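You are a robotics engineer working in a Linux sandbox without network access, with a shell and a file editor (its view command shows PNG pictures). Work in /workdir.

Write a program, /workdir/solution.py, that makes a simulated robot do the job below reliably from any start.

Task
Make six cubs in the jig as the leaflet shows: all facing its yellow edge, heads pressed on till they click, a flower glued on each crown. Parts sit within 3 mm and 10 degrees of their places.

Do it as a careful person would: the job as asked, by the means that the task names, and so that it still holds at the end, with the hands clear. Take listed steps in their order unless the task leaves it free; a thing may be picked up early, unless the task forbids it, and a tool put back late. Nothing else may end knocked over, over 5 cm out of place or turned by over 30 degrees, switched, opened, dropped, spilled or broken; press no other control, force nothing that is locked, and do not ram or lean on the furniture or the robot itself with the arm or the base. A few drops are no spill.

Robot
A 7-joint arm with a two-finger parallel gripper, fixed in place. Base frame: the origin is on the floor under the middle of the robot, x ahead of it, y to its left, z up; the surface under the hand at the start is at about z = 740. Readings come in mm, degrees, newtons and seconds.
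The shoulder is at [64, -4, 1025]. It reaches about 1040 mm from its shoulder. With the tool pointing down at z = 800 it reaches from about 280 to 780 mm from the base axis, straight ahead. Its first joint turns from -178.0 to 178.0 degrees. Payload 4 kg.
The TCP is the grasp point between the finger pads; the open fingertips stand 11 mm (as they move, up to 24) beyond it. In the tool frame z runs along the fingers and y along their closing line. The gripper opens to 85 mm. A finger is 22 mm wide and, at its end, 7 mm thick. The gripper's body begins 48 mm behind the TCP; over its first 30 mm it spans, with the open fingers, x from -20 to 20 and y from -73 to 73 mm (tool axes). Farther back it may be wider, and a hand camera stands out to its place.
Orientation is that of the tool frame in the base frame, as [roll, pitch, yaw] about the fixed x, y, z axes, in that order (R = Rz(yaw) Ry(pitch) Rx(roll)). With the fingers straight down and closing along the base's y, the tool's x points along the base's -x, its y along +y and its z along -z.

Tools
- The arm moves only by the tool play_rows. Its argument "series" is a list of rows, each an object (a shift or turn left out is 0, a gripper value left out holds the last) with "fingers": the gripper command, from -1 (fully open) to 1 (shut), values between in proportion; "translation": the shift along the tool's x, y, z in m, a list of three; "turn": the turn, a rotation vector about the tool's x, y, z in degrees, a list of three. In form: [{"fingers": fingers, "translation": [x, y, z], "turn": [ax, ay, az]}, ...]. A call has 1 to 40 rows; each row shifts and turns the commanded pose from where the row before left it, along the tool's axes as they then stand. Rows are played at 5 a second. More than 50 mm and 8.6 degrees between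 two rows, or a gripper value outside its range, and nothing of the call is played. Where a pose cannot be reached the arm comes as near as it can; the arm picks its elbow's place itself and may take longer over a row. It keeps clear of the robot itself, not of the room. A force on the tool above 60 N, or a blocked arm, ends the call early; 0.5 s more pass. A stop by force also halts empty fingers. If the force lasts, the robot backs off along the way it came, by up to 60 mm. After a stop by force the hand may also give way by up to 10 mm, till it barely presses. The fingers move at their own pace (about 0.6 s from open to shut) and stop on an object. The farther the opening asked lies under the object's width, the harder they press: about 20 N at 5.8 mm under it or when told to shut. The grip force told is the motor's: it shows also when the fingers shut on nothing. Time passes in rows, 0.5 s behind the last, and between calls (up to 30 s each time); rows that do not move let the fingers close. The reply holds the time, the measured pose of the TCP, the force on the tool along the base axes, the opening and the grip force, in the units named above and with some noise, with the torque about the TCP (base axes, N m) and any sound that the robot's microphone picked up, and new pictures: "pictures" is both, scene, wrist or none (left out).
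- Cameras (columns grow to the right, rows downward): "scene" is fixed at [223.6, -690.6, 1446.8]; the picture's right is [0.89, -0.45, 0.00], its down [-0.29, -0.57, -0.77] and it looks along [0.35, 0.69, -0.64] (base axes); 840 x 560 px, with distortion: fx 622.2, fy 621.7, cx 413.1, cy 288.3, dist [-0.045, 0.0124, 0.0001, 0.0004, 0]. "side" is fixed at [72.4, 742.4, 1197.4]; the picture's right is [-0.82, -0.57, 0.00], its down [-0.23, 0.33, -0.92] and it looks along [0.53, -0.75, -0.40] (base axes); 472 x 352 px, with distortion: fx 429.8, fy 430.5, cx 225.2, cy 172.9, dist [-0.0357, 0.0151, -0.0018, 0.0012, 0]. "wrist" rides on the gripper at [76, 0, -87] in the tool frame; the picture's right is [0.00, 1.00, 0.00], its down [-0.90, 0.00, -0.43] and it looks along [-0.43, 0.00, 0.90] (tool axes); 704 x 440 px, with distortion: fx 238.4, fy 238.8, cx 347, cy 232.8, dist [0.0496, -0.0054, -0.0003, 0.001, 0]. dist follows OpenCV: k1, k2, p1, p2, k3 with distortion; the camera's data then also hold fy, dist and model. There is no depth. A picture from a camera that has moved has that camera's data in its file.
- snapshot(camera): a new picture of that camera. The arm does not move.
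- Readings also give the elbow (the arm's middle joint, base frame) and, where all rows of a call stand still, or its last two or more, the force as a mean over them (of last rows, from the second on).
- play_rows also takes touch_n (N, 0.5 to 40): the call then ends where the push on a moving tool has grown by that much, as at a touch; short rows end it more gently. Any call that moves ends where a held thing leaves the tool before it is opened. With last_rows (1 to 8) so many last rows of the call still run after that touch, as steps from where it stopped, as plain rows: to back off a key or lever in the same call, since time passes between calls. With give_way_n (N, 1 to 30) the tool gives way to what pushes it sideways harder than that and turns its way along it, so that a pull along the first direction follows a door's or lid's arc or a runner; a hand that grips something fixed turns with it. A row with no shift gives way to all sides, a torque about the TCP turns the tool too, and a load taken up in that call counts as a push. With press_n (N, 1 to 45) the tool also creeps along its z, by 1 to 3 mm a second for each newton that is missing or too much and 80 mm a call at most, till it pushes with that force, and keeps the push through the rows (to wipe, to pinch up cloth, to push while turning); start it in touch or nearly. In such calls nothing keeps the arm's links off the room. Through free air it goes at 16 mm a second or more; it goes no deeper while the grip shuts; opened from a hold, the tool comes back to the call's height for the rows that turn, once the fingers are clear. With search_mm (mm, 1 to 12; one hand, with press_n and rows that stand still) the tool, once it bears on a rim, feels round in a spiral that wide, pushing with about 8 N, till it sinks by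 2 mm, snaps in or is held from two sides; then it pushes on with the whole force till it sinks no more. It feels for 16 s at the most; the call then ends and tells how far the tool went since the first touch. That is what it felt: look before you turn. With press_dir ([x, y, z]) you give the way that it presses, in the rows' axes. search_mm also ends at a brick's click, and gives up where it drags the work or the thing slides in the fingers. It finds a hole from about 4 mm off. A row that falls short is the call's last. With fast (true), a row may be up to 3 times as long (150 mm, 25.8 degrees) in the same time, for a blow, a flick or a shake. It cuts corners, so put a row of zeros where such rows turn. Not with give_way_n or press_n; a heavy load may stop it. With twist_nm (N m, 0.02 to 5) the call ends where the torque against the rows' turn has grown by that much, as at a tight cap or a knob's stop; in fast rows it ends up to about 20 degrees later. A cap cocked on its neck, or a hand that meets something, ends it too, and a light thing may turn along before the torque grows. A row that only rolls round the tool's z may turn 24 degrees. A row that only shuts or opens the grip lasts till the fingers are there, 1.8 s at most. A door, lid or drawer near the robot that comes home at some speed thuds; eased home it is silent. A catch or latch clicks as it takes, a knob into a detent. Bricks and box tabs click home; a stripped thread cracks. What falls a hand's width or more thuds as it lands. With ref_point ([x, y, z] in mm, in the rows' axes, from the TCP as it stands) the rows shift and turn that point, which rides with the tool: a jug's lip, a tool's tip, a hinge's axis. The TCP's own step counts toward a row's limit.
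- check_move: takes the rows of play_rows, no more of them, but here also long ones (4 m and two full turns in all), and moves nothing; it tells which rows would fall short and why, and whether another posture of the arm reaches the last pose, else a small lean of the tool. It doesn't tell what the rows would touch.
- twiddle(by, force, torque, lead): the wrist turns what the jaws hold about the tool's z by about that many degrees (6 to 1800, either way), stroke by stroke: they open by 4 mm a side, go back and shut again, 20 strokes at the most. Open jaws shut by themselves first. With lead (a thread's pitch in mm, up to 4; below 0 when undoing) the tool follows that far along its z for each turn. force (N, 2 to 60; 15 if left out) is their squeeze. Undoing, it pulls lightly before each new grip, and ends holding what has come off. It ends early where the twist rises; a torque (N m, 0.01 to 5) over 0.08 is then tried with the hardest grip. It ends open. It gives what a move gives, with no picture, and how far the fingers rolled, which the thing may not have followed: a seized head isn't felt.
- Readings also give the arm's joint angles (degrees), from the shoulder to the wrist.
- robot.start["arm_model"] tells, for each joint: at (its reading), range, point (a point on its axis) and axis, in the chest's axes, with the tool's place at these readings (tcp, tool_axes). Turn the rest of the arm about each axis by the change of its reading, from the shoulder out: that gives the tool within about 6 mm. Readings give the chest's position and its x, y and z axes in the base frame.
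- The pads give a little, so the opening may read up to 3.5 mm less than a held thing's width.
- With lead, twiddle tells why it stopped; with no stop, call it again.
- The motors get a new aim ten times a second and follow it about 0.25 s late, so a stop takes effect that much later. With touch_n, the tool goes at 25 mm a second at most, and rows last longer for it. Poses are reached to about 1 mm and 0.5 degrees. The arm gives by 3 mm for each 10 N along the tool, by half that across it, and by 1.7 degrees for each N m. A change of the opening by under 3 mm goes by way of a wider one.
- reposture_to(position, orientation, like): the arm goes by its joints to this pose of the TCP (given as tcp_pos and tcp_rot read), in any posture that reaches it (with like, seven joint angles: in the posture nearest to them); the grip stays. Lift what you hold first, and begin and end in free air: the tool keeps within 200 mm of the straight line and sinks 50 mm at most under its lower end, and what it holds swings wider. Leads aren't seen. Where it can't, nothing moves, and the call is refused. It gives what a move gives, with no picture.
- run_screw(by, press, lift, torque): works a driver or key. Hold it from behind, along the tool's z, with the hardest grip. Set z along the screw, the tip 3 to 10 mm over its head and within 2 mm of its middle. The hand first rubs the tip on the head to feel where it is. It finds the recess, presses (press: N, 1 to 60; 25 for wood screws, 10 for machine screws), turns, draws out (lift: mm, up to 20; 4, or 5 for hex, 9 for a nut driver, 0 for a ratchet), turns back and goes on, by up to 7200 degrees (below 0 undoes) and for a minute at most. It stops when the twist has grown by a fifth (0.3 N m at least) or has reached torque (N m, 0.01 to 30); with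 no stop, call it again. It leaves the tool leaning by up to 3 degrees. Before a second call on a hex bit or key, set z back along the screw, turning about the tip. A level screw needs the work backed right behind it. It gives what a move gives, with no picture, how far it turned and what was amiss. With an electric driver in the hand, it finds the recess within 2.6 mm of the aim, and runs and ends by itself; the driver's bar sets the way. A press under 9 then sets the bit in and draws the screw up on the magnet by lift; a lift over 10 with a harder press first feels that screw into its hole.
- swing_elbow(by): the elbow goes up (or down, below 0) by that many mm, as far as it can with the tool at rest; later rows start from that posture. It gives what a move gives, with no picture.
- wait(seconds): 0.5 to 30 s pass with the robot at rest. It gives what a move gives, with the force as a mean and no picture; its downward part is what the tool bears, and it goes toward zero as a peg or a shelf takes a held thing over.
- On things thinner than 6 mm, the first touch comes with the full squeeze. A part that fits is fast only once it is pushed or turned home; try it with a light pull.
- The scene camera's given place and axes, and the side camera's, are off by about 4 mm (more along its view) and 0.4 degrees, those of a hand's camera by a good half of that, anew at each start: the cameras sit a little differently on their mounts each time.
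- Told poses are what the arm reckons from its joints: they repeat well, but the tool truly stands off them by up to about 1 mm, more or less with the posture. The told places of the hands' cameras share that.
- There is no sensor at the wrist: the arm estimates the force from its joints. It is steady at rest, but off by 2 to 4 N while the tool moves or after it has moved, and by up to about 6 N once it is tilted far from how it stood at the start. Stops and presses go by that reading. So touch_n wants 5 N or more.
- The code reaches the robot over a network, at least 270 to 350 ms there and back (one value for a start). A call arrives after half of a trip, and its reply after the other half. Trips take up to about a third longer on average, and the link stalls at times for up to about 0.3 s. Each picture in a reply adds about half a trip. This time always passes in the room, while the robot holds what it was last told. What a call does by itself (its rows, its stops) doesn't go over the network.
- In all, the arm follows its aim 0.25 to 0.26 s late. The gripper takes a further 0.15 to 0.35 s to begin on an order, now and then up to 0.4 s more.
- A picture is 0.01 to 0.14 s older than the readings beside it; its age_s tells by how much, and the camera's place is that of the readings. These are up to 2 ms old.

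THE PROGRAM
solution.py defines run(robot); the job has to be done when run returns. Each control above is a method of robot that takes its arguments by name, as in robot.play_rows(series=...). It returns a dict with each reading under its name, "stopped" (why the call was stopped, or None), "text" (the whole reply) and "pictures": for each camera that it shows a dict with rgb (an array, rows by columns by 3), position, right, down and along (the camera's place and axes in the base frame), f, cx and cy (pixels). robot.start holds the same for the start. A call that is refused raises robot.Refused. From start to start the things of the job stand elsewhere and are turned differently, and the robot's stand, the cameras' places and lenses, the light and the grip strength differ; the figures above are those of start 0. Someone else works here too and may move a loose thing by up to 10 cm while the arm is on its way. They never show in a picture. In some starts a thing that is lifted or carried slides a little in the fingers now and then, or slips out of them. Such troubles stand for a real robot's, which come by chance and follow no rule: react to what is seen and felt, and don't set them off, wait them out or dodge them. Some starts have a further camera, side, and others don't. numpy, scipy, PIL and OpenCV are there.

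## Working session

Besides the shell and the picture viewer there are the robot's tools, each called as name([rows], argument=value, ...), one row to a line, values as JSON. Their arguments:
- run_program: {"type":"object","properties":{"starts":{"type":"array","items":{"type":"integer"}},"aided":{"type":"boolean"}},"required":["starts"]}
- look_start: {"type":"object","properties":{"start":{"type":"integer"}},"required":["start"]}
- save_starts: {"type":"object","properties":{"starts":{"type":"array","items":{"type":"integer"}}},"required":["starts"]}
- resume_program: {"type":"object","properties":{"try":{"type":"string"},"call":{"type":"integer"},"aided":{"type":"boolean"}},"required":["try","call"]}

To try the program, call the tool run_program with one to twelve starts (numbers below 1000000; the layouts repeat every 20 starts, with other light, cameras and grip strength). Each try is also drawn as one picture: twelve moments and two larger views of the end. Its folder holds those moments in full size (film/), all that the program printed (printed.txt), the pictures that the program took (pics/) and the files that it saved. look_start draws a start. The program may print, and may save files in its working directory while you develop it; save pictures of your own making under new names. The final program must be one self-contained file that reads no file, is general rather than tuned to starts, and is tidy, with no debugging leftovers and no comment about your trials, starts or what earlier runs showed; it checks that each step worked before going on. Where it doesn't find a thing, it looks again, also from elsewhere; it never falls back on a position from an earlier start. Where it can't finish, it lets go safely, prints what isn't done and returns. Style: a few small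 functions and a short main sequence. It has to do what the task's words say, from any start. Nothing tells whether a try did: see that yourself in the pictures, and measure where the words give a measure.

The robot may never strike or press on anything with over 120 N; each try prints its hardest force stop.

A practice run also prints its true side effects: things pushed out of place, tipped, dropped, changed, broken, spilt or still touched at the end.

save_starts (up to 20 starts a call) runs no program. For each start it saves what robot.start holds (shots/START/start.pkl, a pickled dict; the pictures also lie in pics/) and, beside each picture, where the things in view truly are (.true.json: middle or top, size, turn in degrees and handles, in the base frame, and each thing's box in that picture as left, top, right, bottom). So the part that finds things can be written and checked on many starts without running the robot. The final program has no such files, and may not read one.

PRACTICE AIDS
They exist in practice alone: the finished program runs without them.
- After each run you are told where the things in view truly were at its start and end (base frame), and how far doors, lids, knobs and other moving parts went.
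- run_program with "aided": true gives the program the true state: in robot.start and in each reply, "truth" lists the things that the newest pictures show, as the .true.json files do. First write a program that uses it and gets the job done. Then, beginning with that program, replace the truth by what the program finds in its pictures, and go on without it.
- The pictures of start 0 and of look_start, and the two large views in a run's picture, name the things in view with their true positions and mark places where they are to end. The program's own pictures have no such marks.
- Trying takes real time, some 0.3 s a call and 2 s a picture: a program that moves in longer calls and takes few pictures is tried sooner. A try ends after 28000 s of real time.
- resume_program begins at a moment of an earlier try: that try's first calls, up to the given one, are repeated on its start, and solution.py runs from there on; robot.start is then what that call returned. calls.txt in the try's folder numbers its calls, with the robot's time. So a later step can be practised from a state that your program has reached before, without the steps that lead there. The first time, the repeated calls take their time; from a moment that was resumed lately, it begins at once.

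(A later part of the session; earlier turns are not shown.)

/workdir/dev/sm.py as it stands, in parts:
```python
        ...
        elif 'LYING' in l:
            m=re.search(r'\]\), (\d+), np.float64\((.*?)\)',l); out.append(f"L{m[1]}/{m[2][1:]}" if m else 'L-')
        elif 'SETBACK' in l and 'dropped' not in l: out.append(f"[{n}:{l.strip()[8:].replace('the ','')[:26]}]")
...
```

run_program(starts=[66,79,77,62,64,65,67,69,70,71,76,99], aided=true)

```text
start 66: the program ran to its end; ended at 3611 s after 1020 calls; force stops 0; side effects: none; picture: runs/042_start66/film.png
truly, at the start (base frame, mm): large cub body middle [454.0, 52.0, 755.0], turned 165.0 degrees; large flower middle [445.0, 180.0, 744.0], turned 136.0 degrees; large cub body middle [383.0, 387.0, 755.0], turned 148.0 degrees; large flower middle [398.0, 93.0, 744.0], turned -148.0 degrees; large cub body middle [761.0, 322.0, 755.0], turned -168.0 degrees; large flower middle [781.0, 27.0, 744.0], turned 15.0 degrees; large cub body middle [363.0, 197.0, 755.0], turned -129.0 degrees; large flower middle [692.0, -22.0, 748.0], turned 160.0 degrees; large cub body middle [656.0, 255.0, 759.0], turned 50.0 degrees; large flower middle [649.0, 166.0, 744.0], turned -99.0 degrees; large cub body middle [743.0, 374.0, 755.0], turned -67.0 degrees; large flower middle [741.0, 228.0, 744.0], turned -173.0 degrees; large cub head middle [483.0, -356.0, 754.0], turned -81.0 degrees; large cub head middle [665.0, -159.0, 758.0], turned -69.0 degrees; large cub head middle [579.0, -144.0, 758.0], turned -137.0 degrees; large cub head middle [653.0, -225.0, 758.0], turned 83.0 degrees
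truly, at the end (base frame, mm): large cub body middle [543.0, 105.0, 769.0], turned -90.0 degrees; large flower middle [420.0, -55.0, 744.0], turned -138.0 degrees; large cub body middle [543.0, -23.0, 769.0], turned -90.0 degrees; large flower middle [605.0, -25.0, 809.0], turned 54.0 degrees; large cub body middle [543.0, 39.0, 769.0], turned -90.0 degrees; large flower middle [720.0, 37.0, 748.0], turned -92.0 degrees; large cub body middle [605.0, -24.0, 769.0], turned -90.0 degrees; large flower middle [543.0, 40.0, 809.0], turned 126.0 degrees; large cub body middle [606.0, 103.0, 769.0], turned -90.0 degrees; large flower middle [544.0, -24.0, 809.0], turned -89.0 degrees; large cub body middle [605.0, 39.0, 769.0], turned -90.0 degrees; large flower middle [544.0, 104.0, 809.0], turned -162.0 degrees; large cub head middle [542.0, -23.0, 791.0], turned -90.0 degrees; large cub head middle [604.0, -24.0, 791.0], turned -90.0 degrees; large cub head middle [542.0, 105.0, 791.0], turned -91.0 degrees; large cub head middle [605.0, 103.0, 791.0], turned -90.0 degrees

start 79: the program ran to its end; ended at 1661 s after 560 calls; force stops 0; side effects: none; picture: runs/042_start79/film.png
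truly, at the start (base frame, mm): large cub body middle [369.0, 279.0, 755.0], turned -163.0 degrees; large flower middle [652.0, 250.0, 744.0], turned -107.0 degrees; large cub body middle [668.0, 354.0, 759.0], turned -33.0 degrees; large flower middle [648.0, 199.0, 744.0], turned 127.0 degrees; large cub body middle [441.0, 524.0, 755.0], turned -35.0 degrees; large flower middle [735.0, 222.0, 748.0], turned 14.0 degrees; large cub body middle [557.0, 341.0, 759.0], turned -156.0 degrees; large flower middle [654.0, 94.0, 744.0], turned 76.0 degrees; large cub body middle [363.0, 345.0, 755.0], turned -127.0 degrees; large flower middle [737.0, 330.0, 744.0], turned -31.0 degrees; large cub body middle [814.0, 386.0, 755.0], turned -11.0 degrees; large flower middle [785.0, 238.0, 744.0], turned -68.0 degrees; large cub head middle [525.0, -296.0, 754.0], turned 132.0 degrees; large cub head middle [375.0, -22.0, 754.0], turned 12.0 degrees; large cub head middle [563.0, -138.0, 758.0], turned -84.0 degrees; large cub head middle [593.0, -55.0, 758.0], turned 120.0 degrees
truly, at the end (base frame, mm): large cub body middle [543.0, 139.0, 769.0], turned -90.0 degrees; large flower middle [544.0, 139.0, 809.0], turned -89.0 degrees; large cub body middle [605.0, 204.0, 769.0], turned -91.0 degrees; large flower middle [543.0, 76.0, 809.0], turned 55.0 degrees; large cub body middle [605.0, 76.0, 769.0], turned -90.0 degrees; large flower middle [733.0, 224.0, 748.0], turned 15.0 degrees; large cub body middle [605.0, 140.0, 769.0], turned -91.0 degrees; large flower middle [544.0, 204.0, 809.0], turned 54.0 degrees; large cub body middle [543.0, 204.0, 769.0], turned -90.0 degrees; large flower middle [715.0, 142.0, 748.0], turned -126.0 degrees; large cub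 body middle [543.0, 77.0, 769.0], turned -90.0 degrees; large flower middle [785.0, 238.0, 744.0], turned -68.0 degrees; large cub head middle [542.0, 139.0, 791.0], turned -90.0 degrees; large cub head middle [542.0, 77.0, 791.0], turned -91.0 degrees; large cub head middle [543.0, 204.0, 791.0], turned -90.0 degrees; large cub head middle [604.0, 76.0, 791.0], turned -90.0 degrees

start 77: the program ran to its end; ended at 1751 s after 632 calls; force stops 0; side effects: none; picture: runs/042_start77/film.png
truly, at the start (base frame, mm): large cub body middle [648.0, 274.0, 759.0], turned -98.0 degrees; large flower middle [812.0, 261.0, 744.0], turned -34.0 degrees; large cub body middle [400.0, 316.0, 755.0], turned 70.0 degrees; large flower middle [654.0, -11.0, 744.0], turned 43.0 degrees; large cub body middle [584.0, 120.0, 755.0], turned -20.0 degrees; large flower middle [768.0, -174.0, 744.0], turned -155.0 degrees; large cub body middle [792.0, 72.0, 755.0], turned -179.0 degrees; large flower middle [672.0, 110.0, 744.0], turned 128.0 degrees; large cub body middle [580.0, 408.0, 755.0], turned -156.0 degrees; large flower middle [766.0, 134.0, 744.0], turned -140.0 degrees; large cub body middle [581.0, 190.0, 759.0], turned 111.0 degrees; large flower middle [744.0, -334.0, 744.0], turned -136.0 degrees; large cub head middle [363.0, -90.0, 754.0], turned 168.0 degrees; large cub head middle [638.0, -409.0, 754.0], turned -111.0 degrees; large cub head middle [456.0, -433.0, 754.0], turned -92.0 degrees; large cub head middle [671.0, -223.0, 758.0], turned -126.0 degrees
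truly, at the end (base frame, mm): large cub body middle [605.0, -11.0, 769.0], turned -89.0 degrees; large flower middle [544.0, -11.0, 809.0], turned 54.0 degrees; large cub body middle [606.0, 53.0, 769.0], turned -89.0 degrees; large flower middle [543.0, -75.0, 809.0], turned 54.0 degrees; large cub body middle [543.0, -74.0, 769.0], turned -89.0 degrees; large flower middle [606.0, 53.0, 809.0], turned -162.0 degrees; large cub body middle [605.0, -73.0, 769.0], turned -90.0 degrees; large flower middle [605.0, -11.0, 809.0], turned 126.0 degrees; large cub body middle [543.0, 53.0, 769.0], turned -90.0 degrees; large flower middle [606.0, -75.0, 809.0], turned -163.0 degrees; large cub body middle [543.0, -10.0, 769.0], turned -89.0 degrees; large flower middle [544.0, 53.0, 809.0], turned 126.0 degrees; large cub head middle [604.0, -73.0, 791.0], turned -91.0 degrees; large cub head middle [605.0, 53.0, 791.0], turned -90.0 degrees; large cub head middle [542.0, -74.0, 791.0], turned -90.0 degrees; large cub head middle [543.0, 53.0, 791.0], turned -89.0 degrees

start 62: the program ran to its end; ended at 606 s after 190 calls; force stops 0; side effects: none; picture: runs/042_start62/film.png
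truly, at the start (base frame, mm): large cub body middle [716.0, 315.0, 755.0], turned -99.0 degrees; large flower middle [646.0, -29.0, 744.0], turned -81.0 degrees; large cub body middle [487.0, 239.0, 755.0], turned 114.0 degrees; large flower middle [648.0, -84.0, 744.0], turned 145.0 degrees; large cub body middle [604.0, 301.0, 759.0], turned -126.0 degrees; large flower middle [417.0, 7.0, 744.0], turned 56.0 degrees; large cub body middle [433.0, 270.0, 755.0], turned -42.0 degrees; large flower middle [694.0, 29.0, 748.0], turned 90.0 degrees; large cub body middle [481.0, 137.0, 755.0], turned 139.0 degrees; large flower middle [783.0, 58.0, 744.0], turned -175.0 degrees; large cub body middle [725.0, 158.0, 755.0], turned 179.0 degrees; large flower middle [485.0, -90.0, 744.0], turned -51.0 degrees; large cub head middle [420.0, -151.0, 754.0], turned -169.0 degrees; large cub head middle [471.0, -280.0, 754.0], turned -43.0 degrees; large cub head middle [491.0, -460.0, 754.0], turned 0.0 degrees; large cub head middle [608.0, -235.0, 758.0], turned 103.0 degrees
truly, at the end (base frame, mm): large cub body middle [716.0, 315.0, 755.0], turned -99.0 degrees; large flower middle [646.0, -29.0, 744.0], turned -81.0 degrees; large cub body middle [543.0, 54.0, 769.0], turned -91.0 degrees; large flower middle [648.0, -84.0, 744.0], turned 145.0 degrees; large cub body middle [606.0, -73.0, 769.0], turned -90.0 degrees; large flower middle [417.0, 7.0, 744.0], turned 56.0 degrees; large cub body middle [543.0, -11.0, 769.0], turned -91.0 degrees; large flower middle [694.0, 29.0, 748.0], turned 90.0 degrees; large cub body middle [543.0, -74.0, 769.0], turned -88.0 degrees; large flower middle [783.0, 58.0, 744.0], turned -175.0 degrees; large cub body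 middle [717.0, 146.0, 750.0], turned -85.0 degrees; large flower middle [485.0, -90.0, 744.0], turned -51.0 degrees; large cub head middle [420.0, -151.0, 754.0], turned -169.0 degrees; large cub head middle [471.0, -280.0, 754.0], turned -43.0 degrees; large cub head middle [491.0, -460.0, 754.0], turned 0.0 degrees; large cub head middle [608.0, -235.0, 758.0], turned 103.0 degrees

start 64: the program ran to its end; ended at 1484 s after 551 calls; force stops 0; side effects: none; picture: runs/042_start64/film.png
truly, at the start (base frame, mm): large cub body middle [767.0, 139.0, 755.0], turned -148.0 degrees; large flower middle [458.0, 103.0, 744.0], turned -167.0 degrees; large cub body middle [401.0, -86.0, 755.0], turned -36.0 degrees; large flower middle [459.0, -285.0, 744.0], turned -122.0 degrees; large cub body middle [559.0, 221.0, 759.0], turned -24.0 degrees; large flower middle [735.0, -107.0, 748.0], turned 60.0 degrees; large cub body middle [664.0, 324.0, 755.0], turned 144.0 degrees; large flower middle [455.0, -89.0, 744.0], turned -164.0 degrees; large cub body middle [469.0, 24.0, 755.0], turned 160.0 degrees; large flower middle [779.0, -435.0, 744.0], turned -2.0 degrees; large cub body middle [584.0, 108.0, 759.0], turned -165.0 degrees; large flower middle [742.0, 62.0, 744.0], turned 3.0 degrees; large cub head middle [400.0, -312.0, 754.0], turned -146.0 degrees; large cub head middle [635.0, -366.0, 758.0], turned 132.0 degrees; large cub head middle [676.0, -512.0, 754.0], turned -71.0 degrees; large cub head middle [642.0, -304.0, 758.0], turned -86.0 degrees
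truly, at the end (base frame, mm): large cub body middle [543.0, -46.0, 769.0], turned -89.0 degrees; large flower middle [544.0, -111.0, 809.0], turned -162.0 degrees; large cub body middle [606.0, -175.0, 769.0], turned -90.0 degrees; large flower middle [544.0, -46.0, 809.0], turned -90.0 degrees; large cub body middle [605.0, -110.0, 769.0], turned -90.0 degrees; large flower middle [606.0, -110.0, 809.0], turned 55.0 degrees; large cub body middle [544.0, -111.0, 769.0], turned -90.0 degrees; large flower middle [544.0, -173.0, 809.0], turned -162.0 degrees; large cub body middle [542.0, -173.0, 769.0], turned -90.0 degrees; large flower middle [607.0, -174.0, 809.0], turned 55.0 degrees; large cub body middle [605.0, -45.0, 769.0], turned -90.0 degrees; large flower middle [606.0, -46.0, 809.0], turned -18.0 degrees; large cub head middle [605.0, -175.0, 791.0], turned -90.0 degrees; large cub head middle [604.0, -46.0, 791.0], turned -90.0 degrees; large cub head middle [543.0, -111.0, 791.0], turned -91.0 degrees; large cub head middle [604.0, -110.0, 791.0], turned -90.0 degrees

start 65: the program ran to its end; ended at 2751 s after 912 calls; force stops 0; side effects: none; picture: runs/042_start65/film.png
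truly, at the start (base frame, mm): large cub body middle [470.0, 279.0, 755.0], turned -51.0 degrees; large flower middle [791.0, 251.0, 744.0], turned -78.0 degrees; large cub body middle [456.0, 165.0, 755.0], turned -96.0 degrees; large flower middle [650.0, 120.0, 744.0], turned 7.0 degrees; large cub body middle [752.0, 391.0, 755.0], turned -13.0 degrees; large flower middle [511.0, 218.0, 744.0], turned -55.0 degrees; large cub body middle [609.0, 224.0, 755.0], turned 152.0 degrees; large flower middle [658.0, -28.0, 744.0], turned -54.0 degrees; large cub body middle [611.0, 377.0, 759.0], turned 145.0 degrees; large flower middle [720.0, 174.0, 748.0], turned 13.0 degrees; large cub body middle [775.0, 470.0, 755.0], turned 174.0 degrees; large flower middle [687.0, 221.0, 744.0], turned 52.0 degrees; large cub head middle [551.0, -361.0, 754.0], turned 142.0 degrees; large cub head middle [612.0, -192.0, 758.0], turned 17.0 degrees; large cub head middle [547.0, -106.0, 758.0], turned 39.0 degrees; large cub head middle [624.0, -376.0, 754.0], turned -11.0 degrees
truly, at the end (base frame, mm): large cub body middle [605.0, 90.0, 769.0], turned -91.0 degrees; large flower middle [606.0, 25.0, 809.0], turned -162.0 degrees; large cub body middle [543.0, 89.0, 769.0], turned -91.0 degrees; large flower middle [544.0, 25.0, 809.0], turned -19.0 degrees; large cub body middle [605.0, 25.0, 769.0], turned -89.0 degrees; large flower middle [544.0, 154.0, 809.0], turned -162.0 degrees; large cub body middle [543.0, 26.0, 769.0], turned -90.0 degrees; large flower middle [544.0, 90.0, 809.0], turned -91.0 degrees; large cub body middle [605.0, 154.0, 769.0], turned -89.0 degrees; large flower middle [819.0, 146.0, 749.0], turned 70.0 degrees; large cub body middle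 [543.0, 155.0, 769.0], turned -90.0 degrees; large flower middle [606.0, 91.0, 809.0], turned 125.0 degrees; large cub head middle [543.0, 89.0, 791.0], turned -91.0 degrees; large cub head middle [604.0, 25.0, 791.0], turned -89.0 degrees; large cub head middle [605.0, 154.0, 791.0], turned -90.0 degrees; large cub head middle [543.0, 26.0, 791.0], turned -90.0 degrees

start 67: the program ran to its end; ended at 1711 s after 591 calls; force stops 0; side effects: none; picture: runs/042_start67/film.png
truly, at the start (base frame, mm): large cub body middle [562.0, 494.0, 755.0], turned 10.0 degrees; large flower middle [363.0, 113.0, 744.0], turned -29.0 degrees; large cub body middle [656.0, 294.0, 759.0], turned 62.0 degrees; large flower middle [656.0, 169.0, 744.0], turned -43.0 degrees; large cub body middle [725.0, 280.0, 755.0], turned -128.0 degrees; large flower middle [735.0, 97.0, 748.0], turned 103.0 degrees; large cub body middle [446.0, 132.0, 755.0], turned 12.0 degrees; large flower middle [512.0, 171.0, 744.0], turned 110.0 degrees; large cub body middle [363.0, 252.0, 755.0], turned 150.0 degrees; large flower middle [759.0, 204.0, 744.0], turned 7.0 degrees; large cub body middle [492.0, 420.0, 755.0], turned 108.0 degrees; large flower middle [671.0, -398.0, 744.0], turned 113.0 degrees; large cub head middle [411.0, -304.0, 754.0], turned 125.0 degrees; large cub head middle [744.0, -284.0, 754.0], turned 156.0 degrees; large cub head middle [356.0, -171.0, 754.0], turned 136.0 degrees; large cub head middle [658.0, -210.0, 758.0], turned -1.0 degrees
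truly, at the end (base frame, mm): large cub body middle [543.0, 104.0, 769.0], turned -91.0 degrees; large flower middle [606.0, 104.0, 809.0], turned -18.0 degrees; large cub body middle [605.0, 103.0, 769.0], turned -90.0 degrees; large flower middle [545.0, -23.0, 809.0], turned -18.0 degrees; large cub body middle [605.0, 39.0, 769.0], turned -90.0 degrees; large flower middle [605.0, 40.0, 809.0], turned 55.0 degrees; large cub body middle [543.0, 40.0, 769.0], turned -90.0 degrees; large flower middle [544.0, 40.0, 809.0], turned -163.0 degrees; large cub body middle [605.0, -25.0, 769.0], turned -91.0 degrees; large flower middle [607.0, -25.0, 809.0], turned 54.0 degrees; large cub body middle [543.0, -25.0, 769.0], turned -89.0 degrees; large flower middle [543.0, 104.0, 809.0], turned -162.0 degrees; large cub head middle [604.0, 39.0, 791.0], turned -90.0 degrees; large cub head middle [605.0, 103.0, 791.0], turned -90.0 degrees; large cub head middle [605.0, -25.0, 791.0], turned -90.0 degrees; large cub head middle [543.0, 40.0, 791.0], turned -90.0 degrees

start 69: the program ran to its end; ended at 1944 s after 686 calls; force stops 0; side effects: none; picture: runs/042_start69/film.png
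truly, at the start (base frame, mm): large cub body middle [715.0, 274.0, 755.0], turned -117.0 degrees; large flower middle [717.0, -18.0, 748.0], turned -60.0 degrees; large cub body middle [593.0, 29.0, 755.0], turned 135.0 degrees; large flower middle [746.0, 59.0, 744.0], turned -35.0 degrees; large cub body middle [743.0, 116.0, 755.0], turned -54.0 degrees; large flower middle [737.0, -175.0, 748.0], turned -113.0 degrees; large cub body middle [646.0, 301.0, 755.0], turned -38.0 degrees; large flower middle [646.0, -54.0, 744.0], turned 171.0 degrees; large cub body middle [438.0, 161.0, 755.0], turned 72.0 degrees; large flower middle [481.0, -142.0, 744.0], turned -4.0 degrees; large cub body middle [520.0, 26.0, 755.0], turned -162.0 degrees; large flower middle [791.0, -67.0, 744.0], turned 72.0 degrees; large cub head middle [585.0, -342.0, 758.0], turned 115.0 degrees; large cub head middle [430.0, -497.0, 754.0], turned 16.0 degrees; large cub head middle [398.0, -140.0, 754.0], turned -73.0 degrees; large cub head middle [670.0, -348.0, 758.0], turned -32.0 degrees
truly, at the end (base frame, mm): large cub body middle [605.0, -110.0, 769.0], turned -90.0 degrees; large flower middle [544.0, -173.0, 809.0], turned -162.0 degrees; large cub body middle [544.0, -174.0, 769.0], turned -89.0 degrees; large flower middle [544.0, -47.0, 809.0], turned -92.0 degrees; large cub body middle [604.0, -173.0, 769.0], turned -90.0 degrees; large flower middle [605.0, -174.0, 809.0], turned -162.0 degrees; large cub body middle [543.0, -46.0, 769.0], turned -90.0 degrees; large flower middle [606.0, -110.0, 809.0], turned -162.0 degrees; large cub body middle [605.0, -46.0, 769.0], turned -91.0 degrees; large flower middle [543.0, -110.0, 809.0], turned -18.0 degrees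; large cub body middle [543.0, -109.0, 769.0], turned -90.0 degrees; large flower middle [606.0, -46.0, 809.0], turned 125.0 degrees; large cub head middle [605.0, -46.0, 791.0], turned -91.0 degrees; large cub head middle [542.0, -46.0, 791.0], turned -90.0 degrees; large cub head middle [543.0, -174.0, 791.0], turned -90.0 degrees; large cub head middle [604.0, -173.0, 791.0], turned -91.0 degrees

start 70: the program ran to its end; ended at 1982 s after 702 calls; force stops 0; side effects: none; picture: runs/042_start70/film.png
truly, at the start (base frame, mm): large cub body middle [470.0, 553.0, 755.0], turned -38.0 degrees; large flower middle [647.0, 87.0, 744.0], turned -13.0 degrees; large cub body middle [546.0, 548.0, 755.0], turned 76.0 degrees; large flower middle [648.0, 32.0, 744.0], turned 99.0 degrees; large cub body middle [631.0, 325.0, 759.0], turned 91.0 degrees; large flower middle [614.0, 269.0, 744.0], turned 50.0 degrees; large cub body middle [743.0, 362.0, 755.0], turned 93.0 degrees; large flower middle [783.0, 291.0, 744.0], turned -19.0 degrees; large cub body middle [636.0, 433.0, 759.0], turned 74.0 degrees; large flower middle [783.0, 114.0, 744.0], turned 22.0 degrees; large cub body middle [436.0, 118.0, 755.0], turned -170.0 degrees; large flower middle [859.0, -148.0, 744.0], turned 163.0 degrees; large cub head middle [358.0, -35.0, 754.0], turned -35.0 degrees; large cub head middle [542.0, -284.0, 754.0], turned 72.0 degrees; large cub head middle [564.0, -128.0, 758.0], turned -82.0 degrees; large cub head middle [649.0, -45.0, 758.0], turned 12.0 degrees
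truly, at the end (base frame, mm): large cub body middle [543.0, 140.0, 769.0], turned -91.0 degrees; large flower middle [544.0, 76.0, 809.0], turned -18.0 degrees; large cub body middle [605.0, 76.0, 769.0], turned -90.0 degrees; large flower middle [545.0, 140.0, 809.0], turned 125.0 degrees; large cub body middle [606.0, 204.0, 769.0], turned -91.0 degrees; large flower middle [544.0, 204.0, 809.0], turned -18.0 degrees; large cub body middle [543.0, 204.0, 769.0], turned -91.0 degrees; large flower middle [605.0, 204.0, 809.0], turned 54.0 degrees; large cub body middle [605.0, 139.0, 769.0], turned -90.0 degrees; large flower middle [606.0, 76.0, 809.0], turned -90.0 degrees; large cub body middle [543.0, 76.0, 769.0], turned -91.0 degrees; large flower middle [606.0, 139.0, 809.0], turned 54.0 degrees; large cub head middle [543.0, 140.0, 791.0], turned -92.0 degrees; large cub head middle [542.0, 204.0, 791.0], turned -91.0 degrees; large cub head middle [605.0, 204.0, 791.0], turned -91.0 degrees; large cub head middle [605.0, 139.0, 791.0], turned -91.0 degrees

start 71: the program ran to its end; ended at 1303 s after 455 calls; force stops 0; side effects: none; picture: runs/042_start71/film.png
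truly, at the start (base frame, mm): large cub body middle [641.0, 330.0, 755.0], turned -86.0 degrees; large flower middle [736.0, 118.0, 744.0], turned 166.0 degrees; large cub body middle [452.0, -44.0, 755.0], turned 58.0 degrees; large flower middle [728.0, -109.0, 748.0], turned -77.0 degrees; large cub body middle [737.0, 212.0, 755.0], turned 58.0 degrees; large flower middle [787.0, -73.0, 744.0], turned 97.0 degrees; large cub body middle [404.0, 136.0, 755.0], turned 90.0 degrees; large cub body middle [468.0, 164.0, 755.0], turned 164.0 degrees; large flower middle [673.0, -229.0, 744.0], turned -105.0 degrees; large cub body middle [495.0, 23.0, 755.0], turned 15.0 degrees; large flower middle [789.0, 70.0, 744.0], turned 84.0 degrees; large cub head middle [672.0, -351.0, 758.0], turned -152.0 degrees; large cub head middle [554.0, -314.0, 758.0], turned -136.0 degrees; large cub head middle [752.0, -453.0, 754.0], turned -120.0 degrees; large cub head middle [383.0, -305.0, 754.0], turned 49.0 degrees; large cub head middle [470.0, -459.0, 754.0], turned -84.0 degrees
truly, at the end (base frame, mm): large cub body middle [606.0, -46.0, 769.0], turned -89.0 degrees; large flower middle [737.0, 118.0, 744.0], turned 173.0 degrees; large cub body middle [543.0, -110.0, 769.0], turned -89.0 degrees; large flower middle [727.0, -28.0, 748.0], turned 86.0 degrees; large cub body middle [605.0, -174.0, 769.0], turned -89.0 degrees; large flower middle [787.0, -73.0, 744.0], turned 97.0 degrees; large cub body middle [605.0, -110.0, 769.0], turned -90.0 degrees; large flower middle [756.0, -16.0, 744.0], turned 120.0 degrees; large cub body middle [543.0, -46.0, 769.0], turned -90.0 degrees; large flower middle [673.0, -229.0, 744.0], turned -105.0 degrees; large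 cub body middle [543.0, -173.0, 769.0], turned -89.0 degrees; large flower middle [543.0, -174.0, 809.0], turned 126.0 degrees; large cub head middle [543.0, -110.0, 791.0], turned -90.0 degrees; large cub head middle [543.0, -46.0, 791.0], turned -90.0 degrees; large cub head middle [605.0, -110.0, 791.0], turned -90.0 degrees; large cub head middle [605.0, -174.0, 791.0], turned -90.0 degrees

start 76: the program ran to its end; ended at 2059 s after 702 calls; force stops 0; side effects: none; picture: runs/042_start76/film.png
truly, at the start (base frame, mm): large cub body middle [662.0, 370.0, 759.0], turned -14.0 degrees; large flower middle [655.0, 219.0, 744.0], turned 117.0 degrees; large cub body middle [585.0, 492.0, 755.0], turned -25.0 degrees; large flower middle [612.0, 223.0, 744.0], turned -27.0 degrees; large cub body middle [664.0, 287.0, 759.0], turned -51.0 degrees; large flower middle [451.0, 170.0, 744.0], turned 4.0 degrees; large cub body middle [763.0, 447.0, 755.0], turned -146.0 degrees; large flower middle [399.0, 145.0, 744.0], turned -113.0 degrees; large cub body middle [433.0, 292.0, 755.0], turned 62.0 degrees; large flower middle [781.0, 80.0, 744.0], turned 62.0 degrees; large cub body middle [409.0, 487.0, 755.0], turned -60.0 degrees; large flower middle [699.0, 64.0, 748.0], turned 161.0 degrees; large cub head middle [664.0, -366.0, 754.0], turned 23.0 degrees; large cub head middle [424.0, -5.0, 754.0], turned -162.0 degrees; large cub head middle [499.0, -168.0, 754.0], turned 19.0 degrees; large cub head middle [569.0, -172.0, 758.0], turned 115.0 degrees
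truly, at the end (base frame, mm): large cub body middle [606.0, 25.0, 769.0], turned -90.0 degrees; large flower middle [545.0, 90.0, 809.0], turned 126.0 degrees; large cub body middle [543.0, 26.0, 769.0], turned -89.0 degrees; large flower middle [607.0, 25.0, 809.0], turned -90.0 degrees; large cub body middle [605.0, 154.0, 769.0], turned -91.0 degrees; large flower middle [544.0, 26.0, 809.0], turned -19.0 degrees; large cub body middle [543.0, 153.0, 769.0], turned -91.0 degrees; large flower middle [544.0, 154.0, 809.0], turned -163.0 degrees; large cub body middle [543.0, 91.0, 769.0], turned -90.0 degrees; large flower middle [606.0, 155.0, 809.0], turned 125.0 degrees; large cub body middle [606.0, 89.0, 769.0], turned -91.0 degrees; large flower middle [606.0, 89.0, 809.0], turned -163.0 degrees; large cub head middle [543.0, 26.0, 791.0], turned -89.0 degrees; large cub head middle [542.0, 91.0, 791.0], turned -90.0 degrees; large cub head middle [605.0, 89.0, 791.0], turned -91.0 degrees; large cub head middle [605.0, 25.0, 791.0], turned -91.0 degrees

start 99: the program ran to its end; ended at 2136 s after 741 calls; force stops 0; side effects: none; picture: runs/042_start99/film.png
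truly, at the start (base frame, mm): large cub body middle [369.0, 279.0, 755.0], turned -163.0 degrees; large flower middle [652.0, 250.0, 744.0], turned -107.0 degrees; large cub body middle [668.0, 354.0, 759.0], turned -33.0 degrees; large flower middle [648.0, 199.0, 744.0], turned 127.0 degrees; large cub body middle [441.0, 524.0, 755.0], turned -35.0 degrees; large flower middle [735.0, 222.0, 748.0], turned 14.0 degrees; large cub body middle [557.0, 341.0, 759.0], turned -156.0 degrees; large flower middle [654.0, 94.0, 744.0], turned 76.0 degrees; large cub body middle [363.0, 345.0, 755.0], turned -127.0 degrees; large flower middle [737.0, 330.0, 744.0], turned -31.0 degrees; large cub body middle [814.0, 386.0, 755.0], turned -11.0 degrees; large flower middle [785.0, 238.0, 744.0], turned -68.0 degrees; large cub head middle [525.0, -296.0, 754.0], turned 132.0 degrees; large cub head middle [375.0, -22.0, 754.0], turned 12.0 degrees; large cub head middle [563.0, -138.0, 758.0], turned -84.0 degrees; large cub head middle [593.0, -55.0, 758.0], turned 120.0 degrees
truly, at the end (base frame, mm): large cub body middle [544.0, 76.0, 769.0], turned -90.0 degrees; large flower middle [606.0, 76.0, 809.0], turned -90.0 degrees; large cub body middle [605.0, 139.0, 769.0], turned -91.0 degrees; large flower middle [545.0, 140.0, 809.0], turned 126.0 degrees; large cub body middle [605.0, 204.0, 769.0], turned -88.0 degrees; large flower middle [545.0, 205.0, 809.0], turned 54.0 degrees; large cub body middle [605.0, 76.0, 769.0], turned -90.0 degrees; large flower middle [544.0, 76.0, 809.0], turned 55.0 degrees; large cub body middle [543.0, 140.0, 769.0], turned -90.0 degrees; large flower middle [606.0, 140.0, 809.0], turned -19.0 degrees; large cub body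 middle [543.0, 204.0, 769.0], turned -92.0 degrees; large flower middle [607.0, 203.0, 809.0], turned -18.0 degrees; large cub head middle [543.0, 76.0, 791.0], turned -90.0 degrees; large cub head middle [604.0, 76.0, 791.0], turned -90.0 degrees; large cub head middle [605.0, 204.0, 791.0], turned -88.0 degrees; large cub head middle [604.0, 139.0, 791.0], turned -90.0 degrees
```

```bash
cd /workdir/runs; grep -c DROP 042_*/dbg.txt | sed 's/042_start//; s/.dbg.txt//' | tr '\n' ' '; for s in 79 62 71 65 66; do echo; echo == $s; grep -E "DROP|SETBACK|LYING|Stopped|Trace|choose_grip" 042_start$s/dbg.txt | grep -v "SETBACK dropped" | sed 's/array//; s/np.float64//g; s/np.//; s/[(),]//g; s/  */ /g' | cut -c1-90 | tail -32; done
```

```text
62:2 64:4 65:6 66:5 67:5 69:7 70:6 71:5 76:7 77:7 79:6 99:8 
== 79
 choose_grip [[654.3 199.9 764.6] 1.8 0 False_]
DROP flower 0.0 [654. 199.8 828.2]
 choose_grip [[653.6 189.9 764.6] -1.8 0 False_]
 choose_grip [[424.1 140.3 764.6] 28.5 0 True_]
 choose_grip [[737.5 331.3 766.7] 40.6 16 False_]
DROP flower 0.29 [680.7 297.5 887.3]
 choose_grip [[651.9 250.3 764.6] 0.8 0 True_]
 choose_grip [[653.2 94.3 764.6] 2.1 0 True_]
 LYING flower [710.8 233.1 745.5] 173 0.63
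 choose_grip [[712. 227.2 767.3] -79.2 36 False_]
 SETBACK a place is out of the arm's reach
 SETBACK a place is out of the arm's reach
 LYING flower [711. 233.3 746.3] 179 0.64
 choose_grip [[712.7 231.3 767.5] -50.1 8 False_]
DROP flower 0.26 [680.1 223.1 888. ]
 SETBACK a place is out of the arm's reach
 SETBACK a place is out of the arm's reach
 SETBACK a place is out of the arm's reach
 SETBACK a place is out of the arm's reach
 SETBACK a place is out of the arm's reach
 SETBACK a place is out of the arm's reach
 SETBACK a place is out of the arm's reach
 SETBACK a place is out of the arm's reach
 SETBACK a place is out of the arm's reach
 SETBACK a place is out of the arm's reach
 SETBACK a place is out of the arm's reach
 SETBACK a place is out of the arm's reach
 SETBACK a place is out of the arm's reach
 SETBACK a place is out of the arm's reach
 SETBACK a place is out of the arm's reach
 SETBACK a place is out of the arm's reach
Stopped: a place is out of the arm's reach. Not done: flower 4 flower 5 flower 6

== 62
 choose_grip [[480.5 136.6 788.2] -16.8 0 True_]
 choose_grip [[719.3 157.2 788.2] 10.8 0 False_]
DROP body 0.23 [686. 151.5 870.5]
 choose_grip [[434.6 271.4 788.2] 34.9 0 True_]
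 choose_grip [[486.9 239.3 788.2] 90.0 0 True_]
DROP body 0.55 [487.8 239.5 835.3]
 choose_grip [[480.9 238.5 788.2] 92.1 0 True_]
 choose_grip [[605.4 302. 788.2] 24.1 0 True_]
 SETBACK a place is out of the arm's reach
 SETBACK a place is out of the arm's reach
 SETBACK a place is out of the arm's reach
 SETBACK a place is out of the arm's reach
 SETBACK a place is out of the arm's reach
 SETBACK a place is out of the arm's reach
 SETBACK a place is out of the arm's reach
 SETBACK a place is out of the arm's reach
 SETBACK a place is out of the arm's reach
 SETBACK a place is out of the arm's reach
 SETBACK a place is out of the arm's reach
 SETBACK a place is out of the arm's reach
 SETBACK a place is out of the arm's reach
 SETBACK a place is out of the arm's reach
 SETBACK a place is out of the arm's reach
 SETBACK a place is out of the arm's reach
 SETBACK a place is out of the arm's reach
 SETBACK a place is out of the arm's reach
 SETBACK a place is out of the arm's reach
 SETBACK a place is out of the arm's reach
Stopped: a place is out of the arm's reach. Not done: body 5 body 6 head 1 head 2 head 3 h

== 71
 choose_grip [[419.5 -53. 771.2] -88.0 0 True_]
 choose_grip [[ 554.4 -315.7 771.2] -3.7 0 False_]
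 choose_grip [[420.8 -52.7 771.2] 41.5 0 True_]
 choose_grip [[ 381.7 -304.8 771.2] 49.7 0 True_]
 choose_grip [[ 746.8 -451.6 773.6] -29.9 23 False_]
 choose_grip [[419.9 -51.5 771.2] -28.0 0 True_]
 choose_grip [[ 470.7 -459.3 771.2] -85.0 0 True_]
 choose_grip [[ 719.1 -109.3 765.4] -6.2 0 False_]
DROP flower 0.32 [ 684.5 -108.5 885.4]
 choose_grip [[789.7 70.1 767.5] 12.7 16 False_]
 choose_grip [[ 420.4 -110.6 765.4] -16.2 0 True_]
 choose_grip [[734.9 117. 766.7] 22.8 8 False_]
DROP flower 0.14 [735. 117.7 887.2]
 SETBACK a place is out of the arm's reach
 SETBACK a place is out of the arm's reach
 SETBACK a place is out of the arm's reach
 SETBACK a place is out of the arm's reach
 SETBACK a place is out of the arm's reach
 SETBACK a place is out of the arm's reach
 SETBACK a place is out of the arm's reach
 SETBACK a place is out of the arm's reach
 SETBACK a place is out of the arm's reach
 SETBACK a place is out of the arm's reach
 SETBACK a place is out of the arm's reach
 SETBACK a place is out of the arm's reach
 SETBACK a place is out of the arm's reach
 SETBACK a place is out of the arm's reach
 SETBACK a place is out of the arm's reach
 SETBACK a place is out of the arm's reach
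 SETBACK a place is out of the arm's reach
 SETBACK a place is out of the arm's reach
Stopped: a place is out of the arm's reach. Not done: flower 2 flower 3 flower 4 flower 5 

== 65
 choose_grip [[422.2 2.9 771.4] 9.2 0 True_]
 choose_grip [[ 610.8 -191.1 771.4] 17.5 0 True_]
 choose_grip [[ 356.9 -185.7 771.4] -54.8 0 True_]
DROP head 0.58 [ 357.3 -185.6 815.7]
 choose_grip [[ 355.9 -184.7 771.4] -54.4 0 True_]
 choose_grip [[ 552.3 -109. 771.4] -27.0 0 False_]
 choose_grip [[420.4 87.3 771.4] 71.1 0 True_]
 choose_grip [[652.5 120.5 765.6] 7.3 0 True_]
 choose_grip [[713.8 170.3 765.6] 31.9 0 False_]
DROP flower 0.32 [680.7 160.6 885.4]
 choose_grip [[663.3 -25.4 767.2] 23.1 10 False_]
 choose_grip [[420.4 88.1 765.6] 6.0 0 True_]
 SETBACK the bottle does not go into its stand
 choose_grip [[420.5 87.8 765.6] 6.5 0 True_]
 choose_grip [[510.2 220.8 765.6] 89.2 0 True_]
 choose_grip [[788.8 250.4 767.7] -5.7 16 False_]
DROP flower 0.93 [789.3 250.4 823.2]
 choose_grip [[787.9 252.1 767.7] 27.5 16 False_]
 choose_grip [[419. 88. 765.6] 14.1 0 True_]
 choose_grip [[681.4 227.8 765.6] -55.9 0 False_]
 choose_grip [[418.3 88.2 765.6] 12.5 0 True_]
 SETBACK no loose flower is in sight
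 SETBACK no loose flower is in sight
 SETBACK no loose flower is in sight
 SETBACK no loose flower is in sight
 SETBACK no loose flower is in sight
 SETBACK no loose flower is in sight
 SETBACK no loose flower is in sight
 SETBACK no loose flower is in sight
 SETBACK no loose flower is in sight
 SETBACK no loose flower is in sight
Stopped: no loose flower is in sight. Not done: flower 6

== 66
 choose_grip [[ 448.7 -148.7 766.8] 85.1 44 False_]
 LYING flower [ 426.9 -190.8 745.1] 0 0.4
 choose_grip [[ 426.9 -190.8 764.8] -29.9 0 True_]
 LYING flower [445.8 181.4 749.4] 59 0.43
 choose_grip [[444. 187.1 769.3] 107.4 0 False_]
 SETBACK the fingers missed the flower
 LYING flower [444.1 181.3 749.8] 60 0.41
 choose_grip [[440.6 186.2 769.7] 125.6 0 False_]
 SETBACK the fingers missed the flower
 SETBACK a place is out of the arm's reach
 SETBACK a place is out of the arm's reach
 SETBACK a place is out of the arm's reach
 SETBACK a place is out of the arm's reach
 LYING flower [445. 181.6 749.8] 58 0.39
 choose_grip [[438.3 186.1 769.7] -34.0 0 False_]
 LYING flower [423.9 -27.6 745.4] 30 0.43
 choose_grip [[423.9 -27.6 765.3] -37.7 0 False_]
 LYING flower [ 437.7 -105.2 746.3] 163 0.43
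 choose_grip [[436.9 -96.6 767.1] 95.5 44 False_]
 SETBACK a place is out of the arm's reach
 SETBACK a place is out of the arm's reach
 SETBACK a place is out of the arm's reach
 SETBACK a place is out of the arm's reach
 SETBACK a place is out of the arm's reach
 SETBACK a place is out of the arm's reach
 SETBACK a place is out of the arm's reach
 SETBACK a place is out of the arm's reach
 SETBACK a place is out of the arm's reach
 SETBACK a place is out of the arm's reach
 SETBACK a place is out of the arm's reach
 SETBACK a place is out of the arm's reach
Stopped: a place is out of the arm's reach. Not done: flower 5 flower 6
```

```bash
cd /workdir/runs; for s in 79 62 71 66; do echo; echo == $s; f=042_start$s/dbg.txt; n=$(grep -n "out of the arm" $f | tail -36 | awk -F: 'NR==1{p=$1;s=$1} {if($1-p>60)s=$1; p=$1} END{print s}'); grep -vE "^    fit|^      held" <(sed -n "$((n-40)),$((n+14))p" $f) | grep -v "^[0-9]*: " | tail -15 | sed 's/  */ /g; s/F \[[^]]*\] w//' | cut -c1-330; done
```

```text
== 79
462 t1342 look<look_round<examine n14 [700.2 244.6 832.7] [180. -10. -42.]  85.2 0.0 q [30, 60, 15, 48, -4, 67, -63] 
463 t1348 look<look_round<examine n23 [708.2 218.7 832.7] [-180. -10. 78.]  84.8 0.0 q [8, 60, -16, 49, 5, 66, 60] 
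 LYING flower (array([710.8, 233.1, 745.5]), 173, np.float64(0.63))
 choose_grip [(array([712. , 227.2, 767.3]), np.float64(-79.2), 36), np.False_]
464 t1367 look<take<fetch n29 [710.4 212.1 928.9] [-180. 4. 31.]  32.4 0.0 q [18, 72, -3, 2, 3, 108, 13] {'out of reach, approached as far as the arm can': 'row 10 (row 10: joint 4 at its end (1 is at the shoulder); short by 2.0 mm and 5.0 degrees)'}
 SETBACK a place is out of the arm's reach
465 t1369 wait<recover n0 [710.3 211.9 928.9] [-180. 4. 31.]  32.4 0.0 q [18, 72, -3, 2, 3, 108, 13] 
466 t1370 grip<recover n1 [710.3 211.9 928.9] [-180. 4. 31.]  38.4 0.0 q [18, 72, -3, 2, 3, 108, 12] 
467 t1371 recover n3 [709.8 211.1 935.4] [-180. 3. 31.]  38.4 0.1 q [18, 72, -3, 1, 3, 110, 12] {'out of reach, approached as far as the arm can': 'row 1 (row 1: joint 4 at its end (1 is at the shoulder); short by 12.0 mm and 0.0 degrees)'}
 SETBACK a place is out of the arm's reach
468 t1374 straighten<recover n6 [574.6 170.8 990.2] [-180. 3. 31.]  38.4 0.1 q [16, 37, -4, 64, 3, 81, 10] 
469 t1376 reposture<straighten<recover n0 [575.1 170.7 990.6] [-180. 0. 16.]  38.4 0.1 q [17, 34, -1, 69, 0, 76, -2] 
470 t1379 look<examine<find n7 [654.1 214.5 910. ] [-180. -10. 18.]  84.8 0.1 q [19, 43, -1, 68, 1, 58, -2] 
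471 t1384 look<look_round<examine n19 [712.5 217.7 833. ] [180. 10. -82.]  84.8 0.2 q [17, 63, 11, 40, -20, 76, -89] 
472 t1391 look<look_round<examine n31 [712.9 217.3 832.7] [-180. -10. 98.]  84.8 0.2 q [13, 63, 0, 40, -10, 75, 87] 

== 62
116 t365 recover n3 [713.5 137.4 931.7] [180. 10. -38.]  85.2 0.1 q [8, 72, 5, 2, -13, 112, -48] {'out of reach, approached as far as the arm can': 'row 1 (row 1: joint 4 at its end (1 is at the shoulder); short by 15.0 mm and 0.0 degrees)'}
 SETBACK a place is out of the arm's reach
117 t367 straighten<recover n6 [588.8 114. 990.4] [180. 10. -38.]  85.2 0.0 q [10, 39, 5, 60, -10, 87, -42] 
118 t371 reposture<straighten<recover n0 [589.2 113.2 989.6] [-180. 0. 11.]  85.2 0.1 q [11, 34, -1, 69, 0, 76, -1] 
119 t373 look<examine<find n7 [655.8 132. 911.4] [180. -10. 11.]  85.2 0.2 q [11, 40, -1, 74, 1, 55, -2] 
120 t379 look<look_round<examine n18 [714.6 131. 844.9] [180. 10. -88.]  85.2 0.1 q [11, 59, 13, 48, -22, 73, -86] 
121 t386 look<look_round<examine n32 [711. 139.3 929.2] [-180. 10. -31.]  85.2 0.1 q [8, 73, -67, 3, 59, 111, -44] {'out of reach, approached as far as the arm can': 'row 10 (row 10: joint 4 at its end (1 is at the shoulder); short by 2.0 mm and 4.0 degrees)'}
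 SETBACK a place is out of the arm's reach
122 t387 wait<recover n0 [711.1 138.8 929.5] [-180. 10. -31.]  85.2 0.0 q [8, 73, -67, 3, 59, 111, -44] 
123 t388 grip<recover n1 [711.1 138.8 929.5] [-180. 10. -31.]  85.2 0.1 q [8, 73, -67, 3, 59, 111, -44] 
124 t389 recover n3 [710.2 138.6 937.5] [-180. 10. -31.]  85.2 0.1 q [8, 73, -67, 1, 59, 112, -43] {'out of reach, approached as far as the arm can': 'row 1 (row 1: joint 4 at its end (1 is at the shoulder); short by 10.0 mm and 0.0 degrees)'}
 SETBACK a place is out of the arm's reach
125 t392 straighten<recover n5 [588.7 113.9 990. ] [-180. 9. -31.]  85.2 0.1 q [-17, 61, -84, 58, 53, 102, -74] 
126 t397 reposture<straighten<recover n0 [589.2 114.6 989.8] [-180. 0. 11.]  85.2 0.0 q [11, 34, 0, 69, 0, 76, -1] 
127 t399 look<examine<find n7 [655.7 132.2 910.7] [-180. -10. 11.]  85.2 0.0 q [12, 40, 0, 74, 0, 55, -1] 

== 71
382 t1082 look<survey<find n10 [ 639.8 -450. 1000. ] [-180. -28. 0.]  85.2 0.1 q [-56, 50, -28, 47, 3, 63, 40] 
383 t1085 look<find_stand<find n8 [ 601.9 -282.2 971.3] [180. -10. -25.]  85.2 0.1 q [-35, 38, -14, 67, 10, 65, -3] 
384 t1092 look<examine<find n10 [668.2 -27.5 911.1] [-180. -10. -2.]  85.2 0.1 q [-13, 41, -19, 74, 15, 56, -10] 
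385 t1097 look<look_round<examine n19 [724.1 -45.3 834.4] [-180. 10. -102.]  85.2 0.1 q [-9, 59, -3, 49, -7, 70, -91] 
386 t1103 look<look_round<examine n33 [722.3 -35.2 929.2] [-180. 10. -42.]  85.2 0.2 q [-6, 73, -60, 3, 52, 112, -40] {'out of reach, approached as far as the arm can': 'row 11 (row 11: joint 4 at its end (1 is at the shoulder); short by 2.0 mm and 4.0 degrees)'}
 SETBACK a place is out of the arm's reach
387 t1104 wait<recover n0 [722.4 -35.3 929.4] [-180. 10. -42.]  85.2 0.0 q [-6, 73, -60, 3, 52, 112, -40] 
388 t1106 grip<recover n1 [722.3 -35.3 929.4] [-180. 10. -42.]  85.2 0.0 q [-6, 73, -60, 3, 52, 112, -40] 
389 t1106 recover n3 [722.5 -35.8 934.6] [-180. 10. -42.]  85.2 0.0 q [-6, 73, -60, 1, 52, 112, -40] {'out of reach, approached as far as the arm can': 'row 1 (row 1: joint 4 at its end (1 is at the shoulder); short by 13.0 mm and 0.0 degrees)'}
 SETBACK a place is out of the arm's reach
390 t1109 straighten<recover n6 [598.5 -30.3 990.3] [-179. 10. -42.]  85.2 0.1 q [-32, 56, -74, 58, 44, 98, -66] 
391 t1114 reposture<straighten<recover n0 [599. -30. 990.] [-180. 0. -3.]  85.2 0.0 q [-3, 34, 0, 69, 0, 76, 0] 
392 t1116 look<examine<find n7 [668.1 -27.5 910.3] [-180. -10. -2.]  85.2 0.1 q [-3, 39, 0, 75, 0, 55, 0] 
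393 t1121 look<look_round<examine n19 [724.8 -44.8 834.1] [ 180. 10. -102.]  85.2 0.0 q [-3, 59, 14, 49, -23, 73, -84] 
394 t1128 look<look_round<examine n33 [722.8 -36. 928.7] [-180. 10. -43.]  85.2 0.0 q [-6, 74, -66, 2, 58, 112, -40] {'out of reach, approached as far as the arm can': 'row 11 (row 11: joint 4 at its end (1 is at the shoulder); short by 2.0 mm and 4.0 degrees)'}

== 66
939 t3350 look<find_stand<find n9 [ 611.7 -208.2 970.8] [180. -10. -19.]  85.3 0.0 q [-34, 36, -25, 73, 17, 63, -9] 
940 t3355 look<examine<find n10 [660.4 35.4 911. ] [-180. -10. 3.]  85.3 0.1 q [-12, 42, -29, 75, 24, 57, -17] 
941 t3360 look<look_round<examine n19 [720.5 22.7 834.1] [180. 10. -97.]  85.3 0.1 q [-6, 59, -10, 50, -1, 69, -95] 
942 t3366 look<look_round<examine n33 [717.7 33.8 928.3] [-180. 10. -25.]  85.3 0.0 q [0, 74, -67, 1, 62, 113, -28] {'out of reach, approached as far as the arm can': 'row 13 (row 13: joint 4 at its end (1 is at the shoulder); short by 2.0 mm and 8.0 degrees)'}
 SETBACK a place is out of the arm's reach
943 t3368 wait<recover n0 [717.8 33.7 928.4] [-180. 10. -25.]  85.3 0.1 q [0, 74, -67, 1, 62, 113, -29] 
944 t3369 grip<recover n1 [717.8 33.6 928.4] [-180. 10. -25.]  85.3 0.1 q [0, 74, -67, 1, 62, 113, -29] 
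945 t3370 recover n3 [717.8 33.3 934.3] [-180. 9. -25.]  85.3 0.0 q [0, 73, -67, 1, 62, 113, -29] {'out of reach, approached as far as the arm can': 'row 1 (row 1: joint 4 at its end (1 is at the shoulder); short by 13.0 mm and 0.0 degrees)'}
 SETBACK a place is out of the arm's reach
946 t3372 straighten<recover n5 [598.5 27. 990.1] [-180. 9. -25.]  85.3 0.0 q [-25, 60, -81, 57, 52, 103, -58] 
947 t3377 reposture<straighten<recover n0 [599.4 27.8 989.8] [180. 0. 3.]  85.3 0.1 q [2, 34, 0, 69, 0, 76, 0] 
948 t3379 look<examine<find n6 [660.2 34.6 911.3] [180. -10. 3.]  85.3 0.1 q [3, 38, 0, 76, 0, 54, 0] 
949 t3384 look<look_round<examine n19 [719.8 22.7 834.2] [180. 10. -97.]  85.3 0.0 q [3, 58, 15, 51, -24, 72, -84] 
950 t3391 look<look_round<examine n33 [717.4 34. 929.4] [-180. 10. -25.]  85.3 0.0 q [0, 74, -66, 1, 60, 113, -28] {'out of reach, approached as far as the arm can': 'row 13 (row 13: joint 4 at its end (1 is at the shoulder); short by 2.0 mm and 8.0 degrees)'}
 SETBACK a place is out of the arm's reach
```

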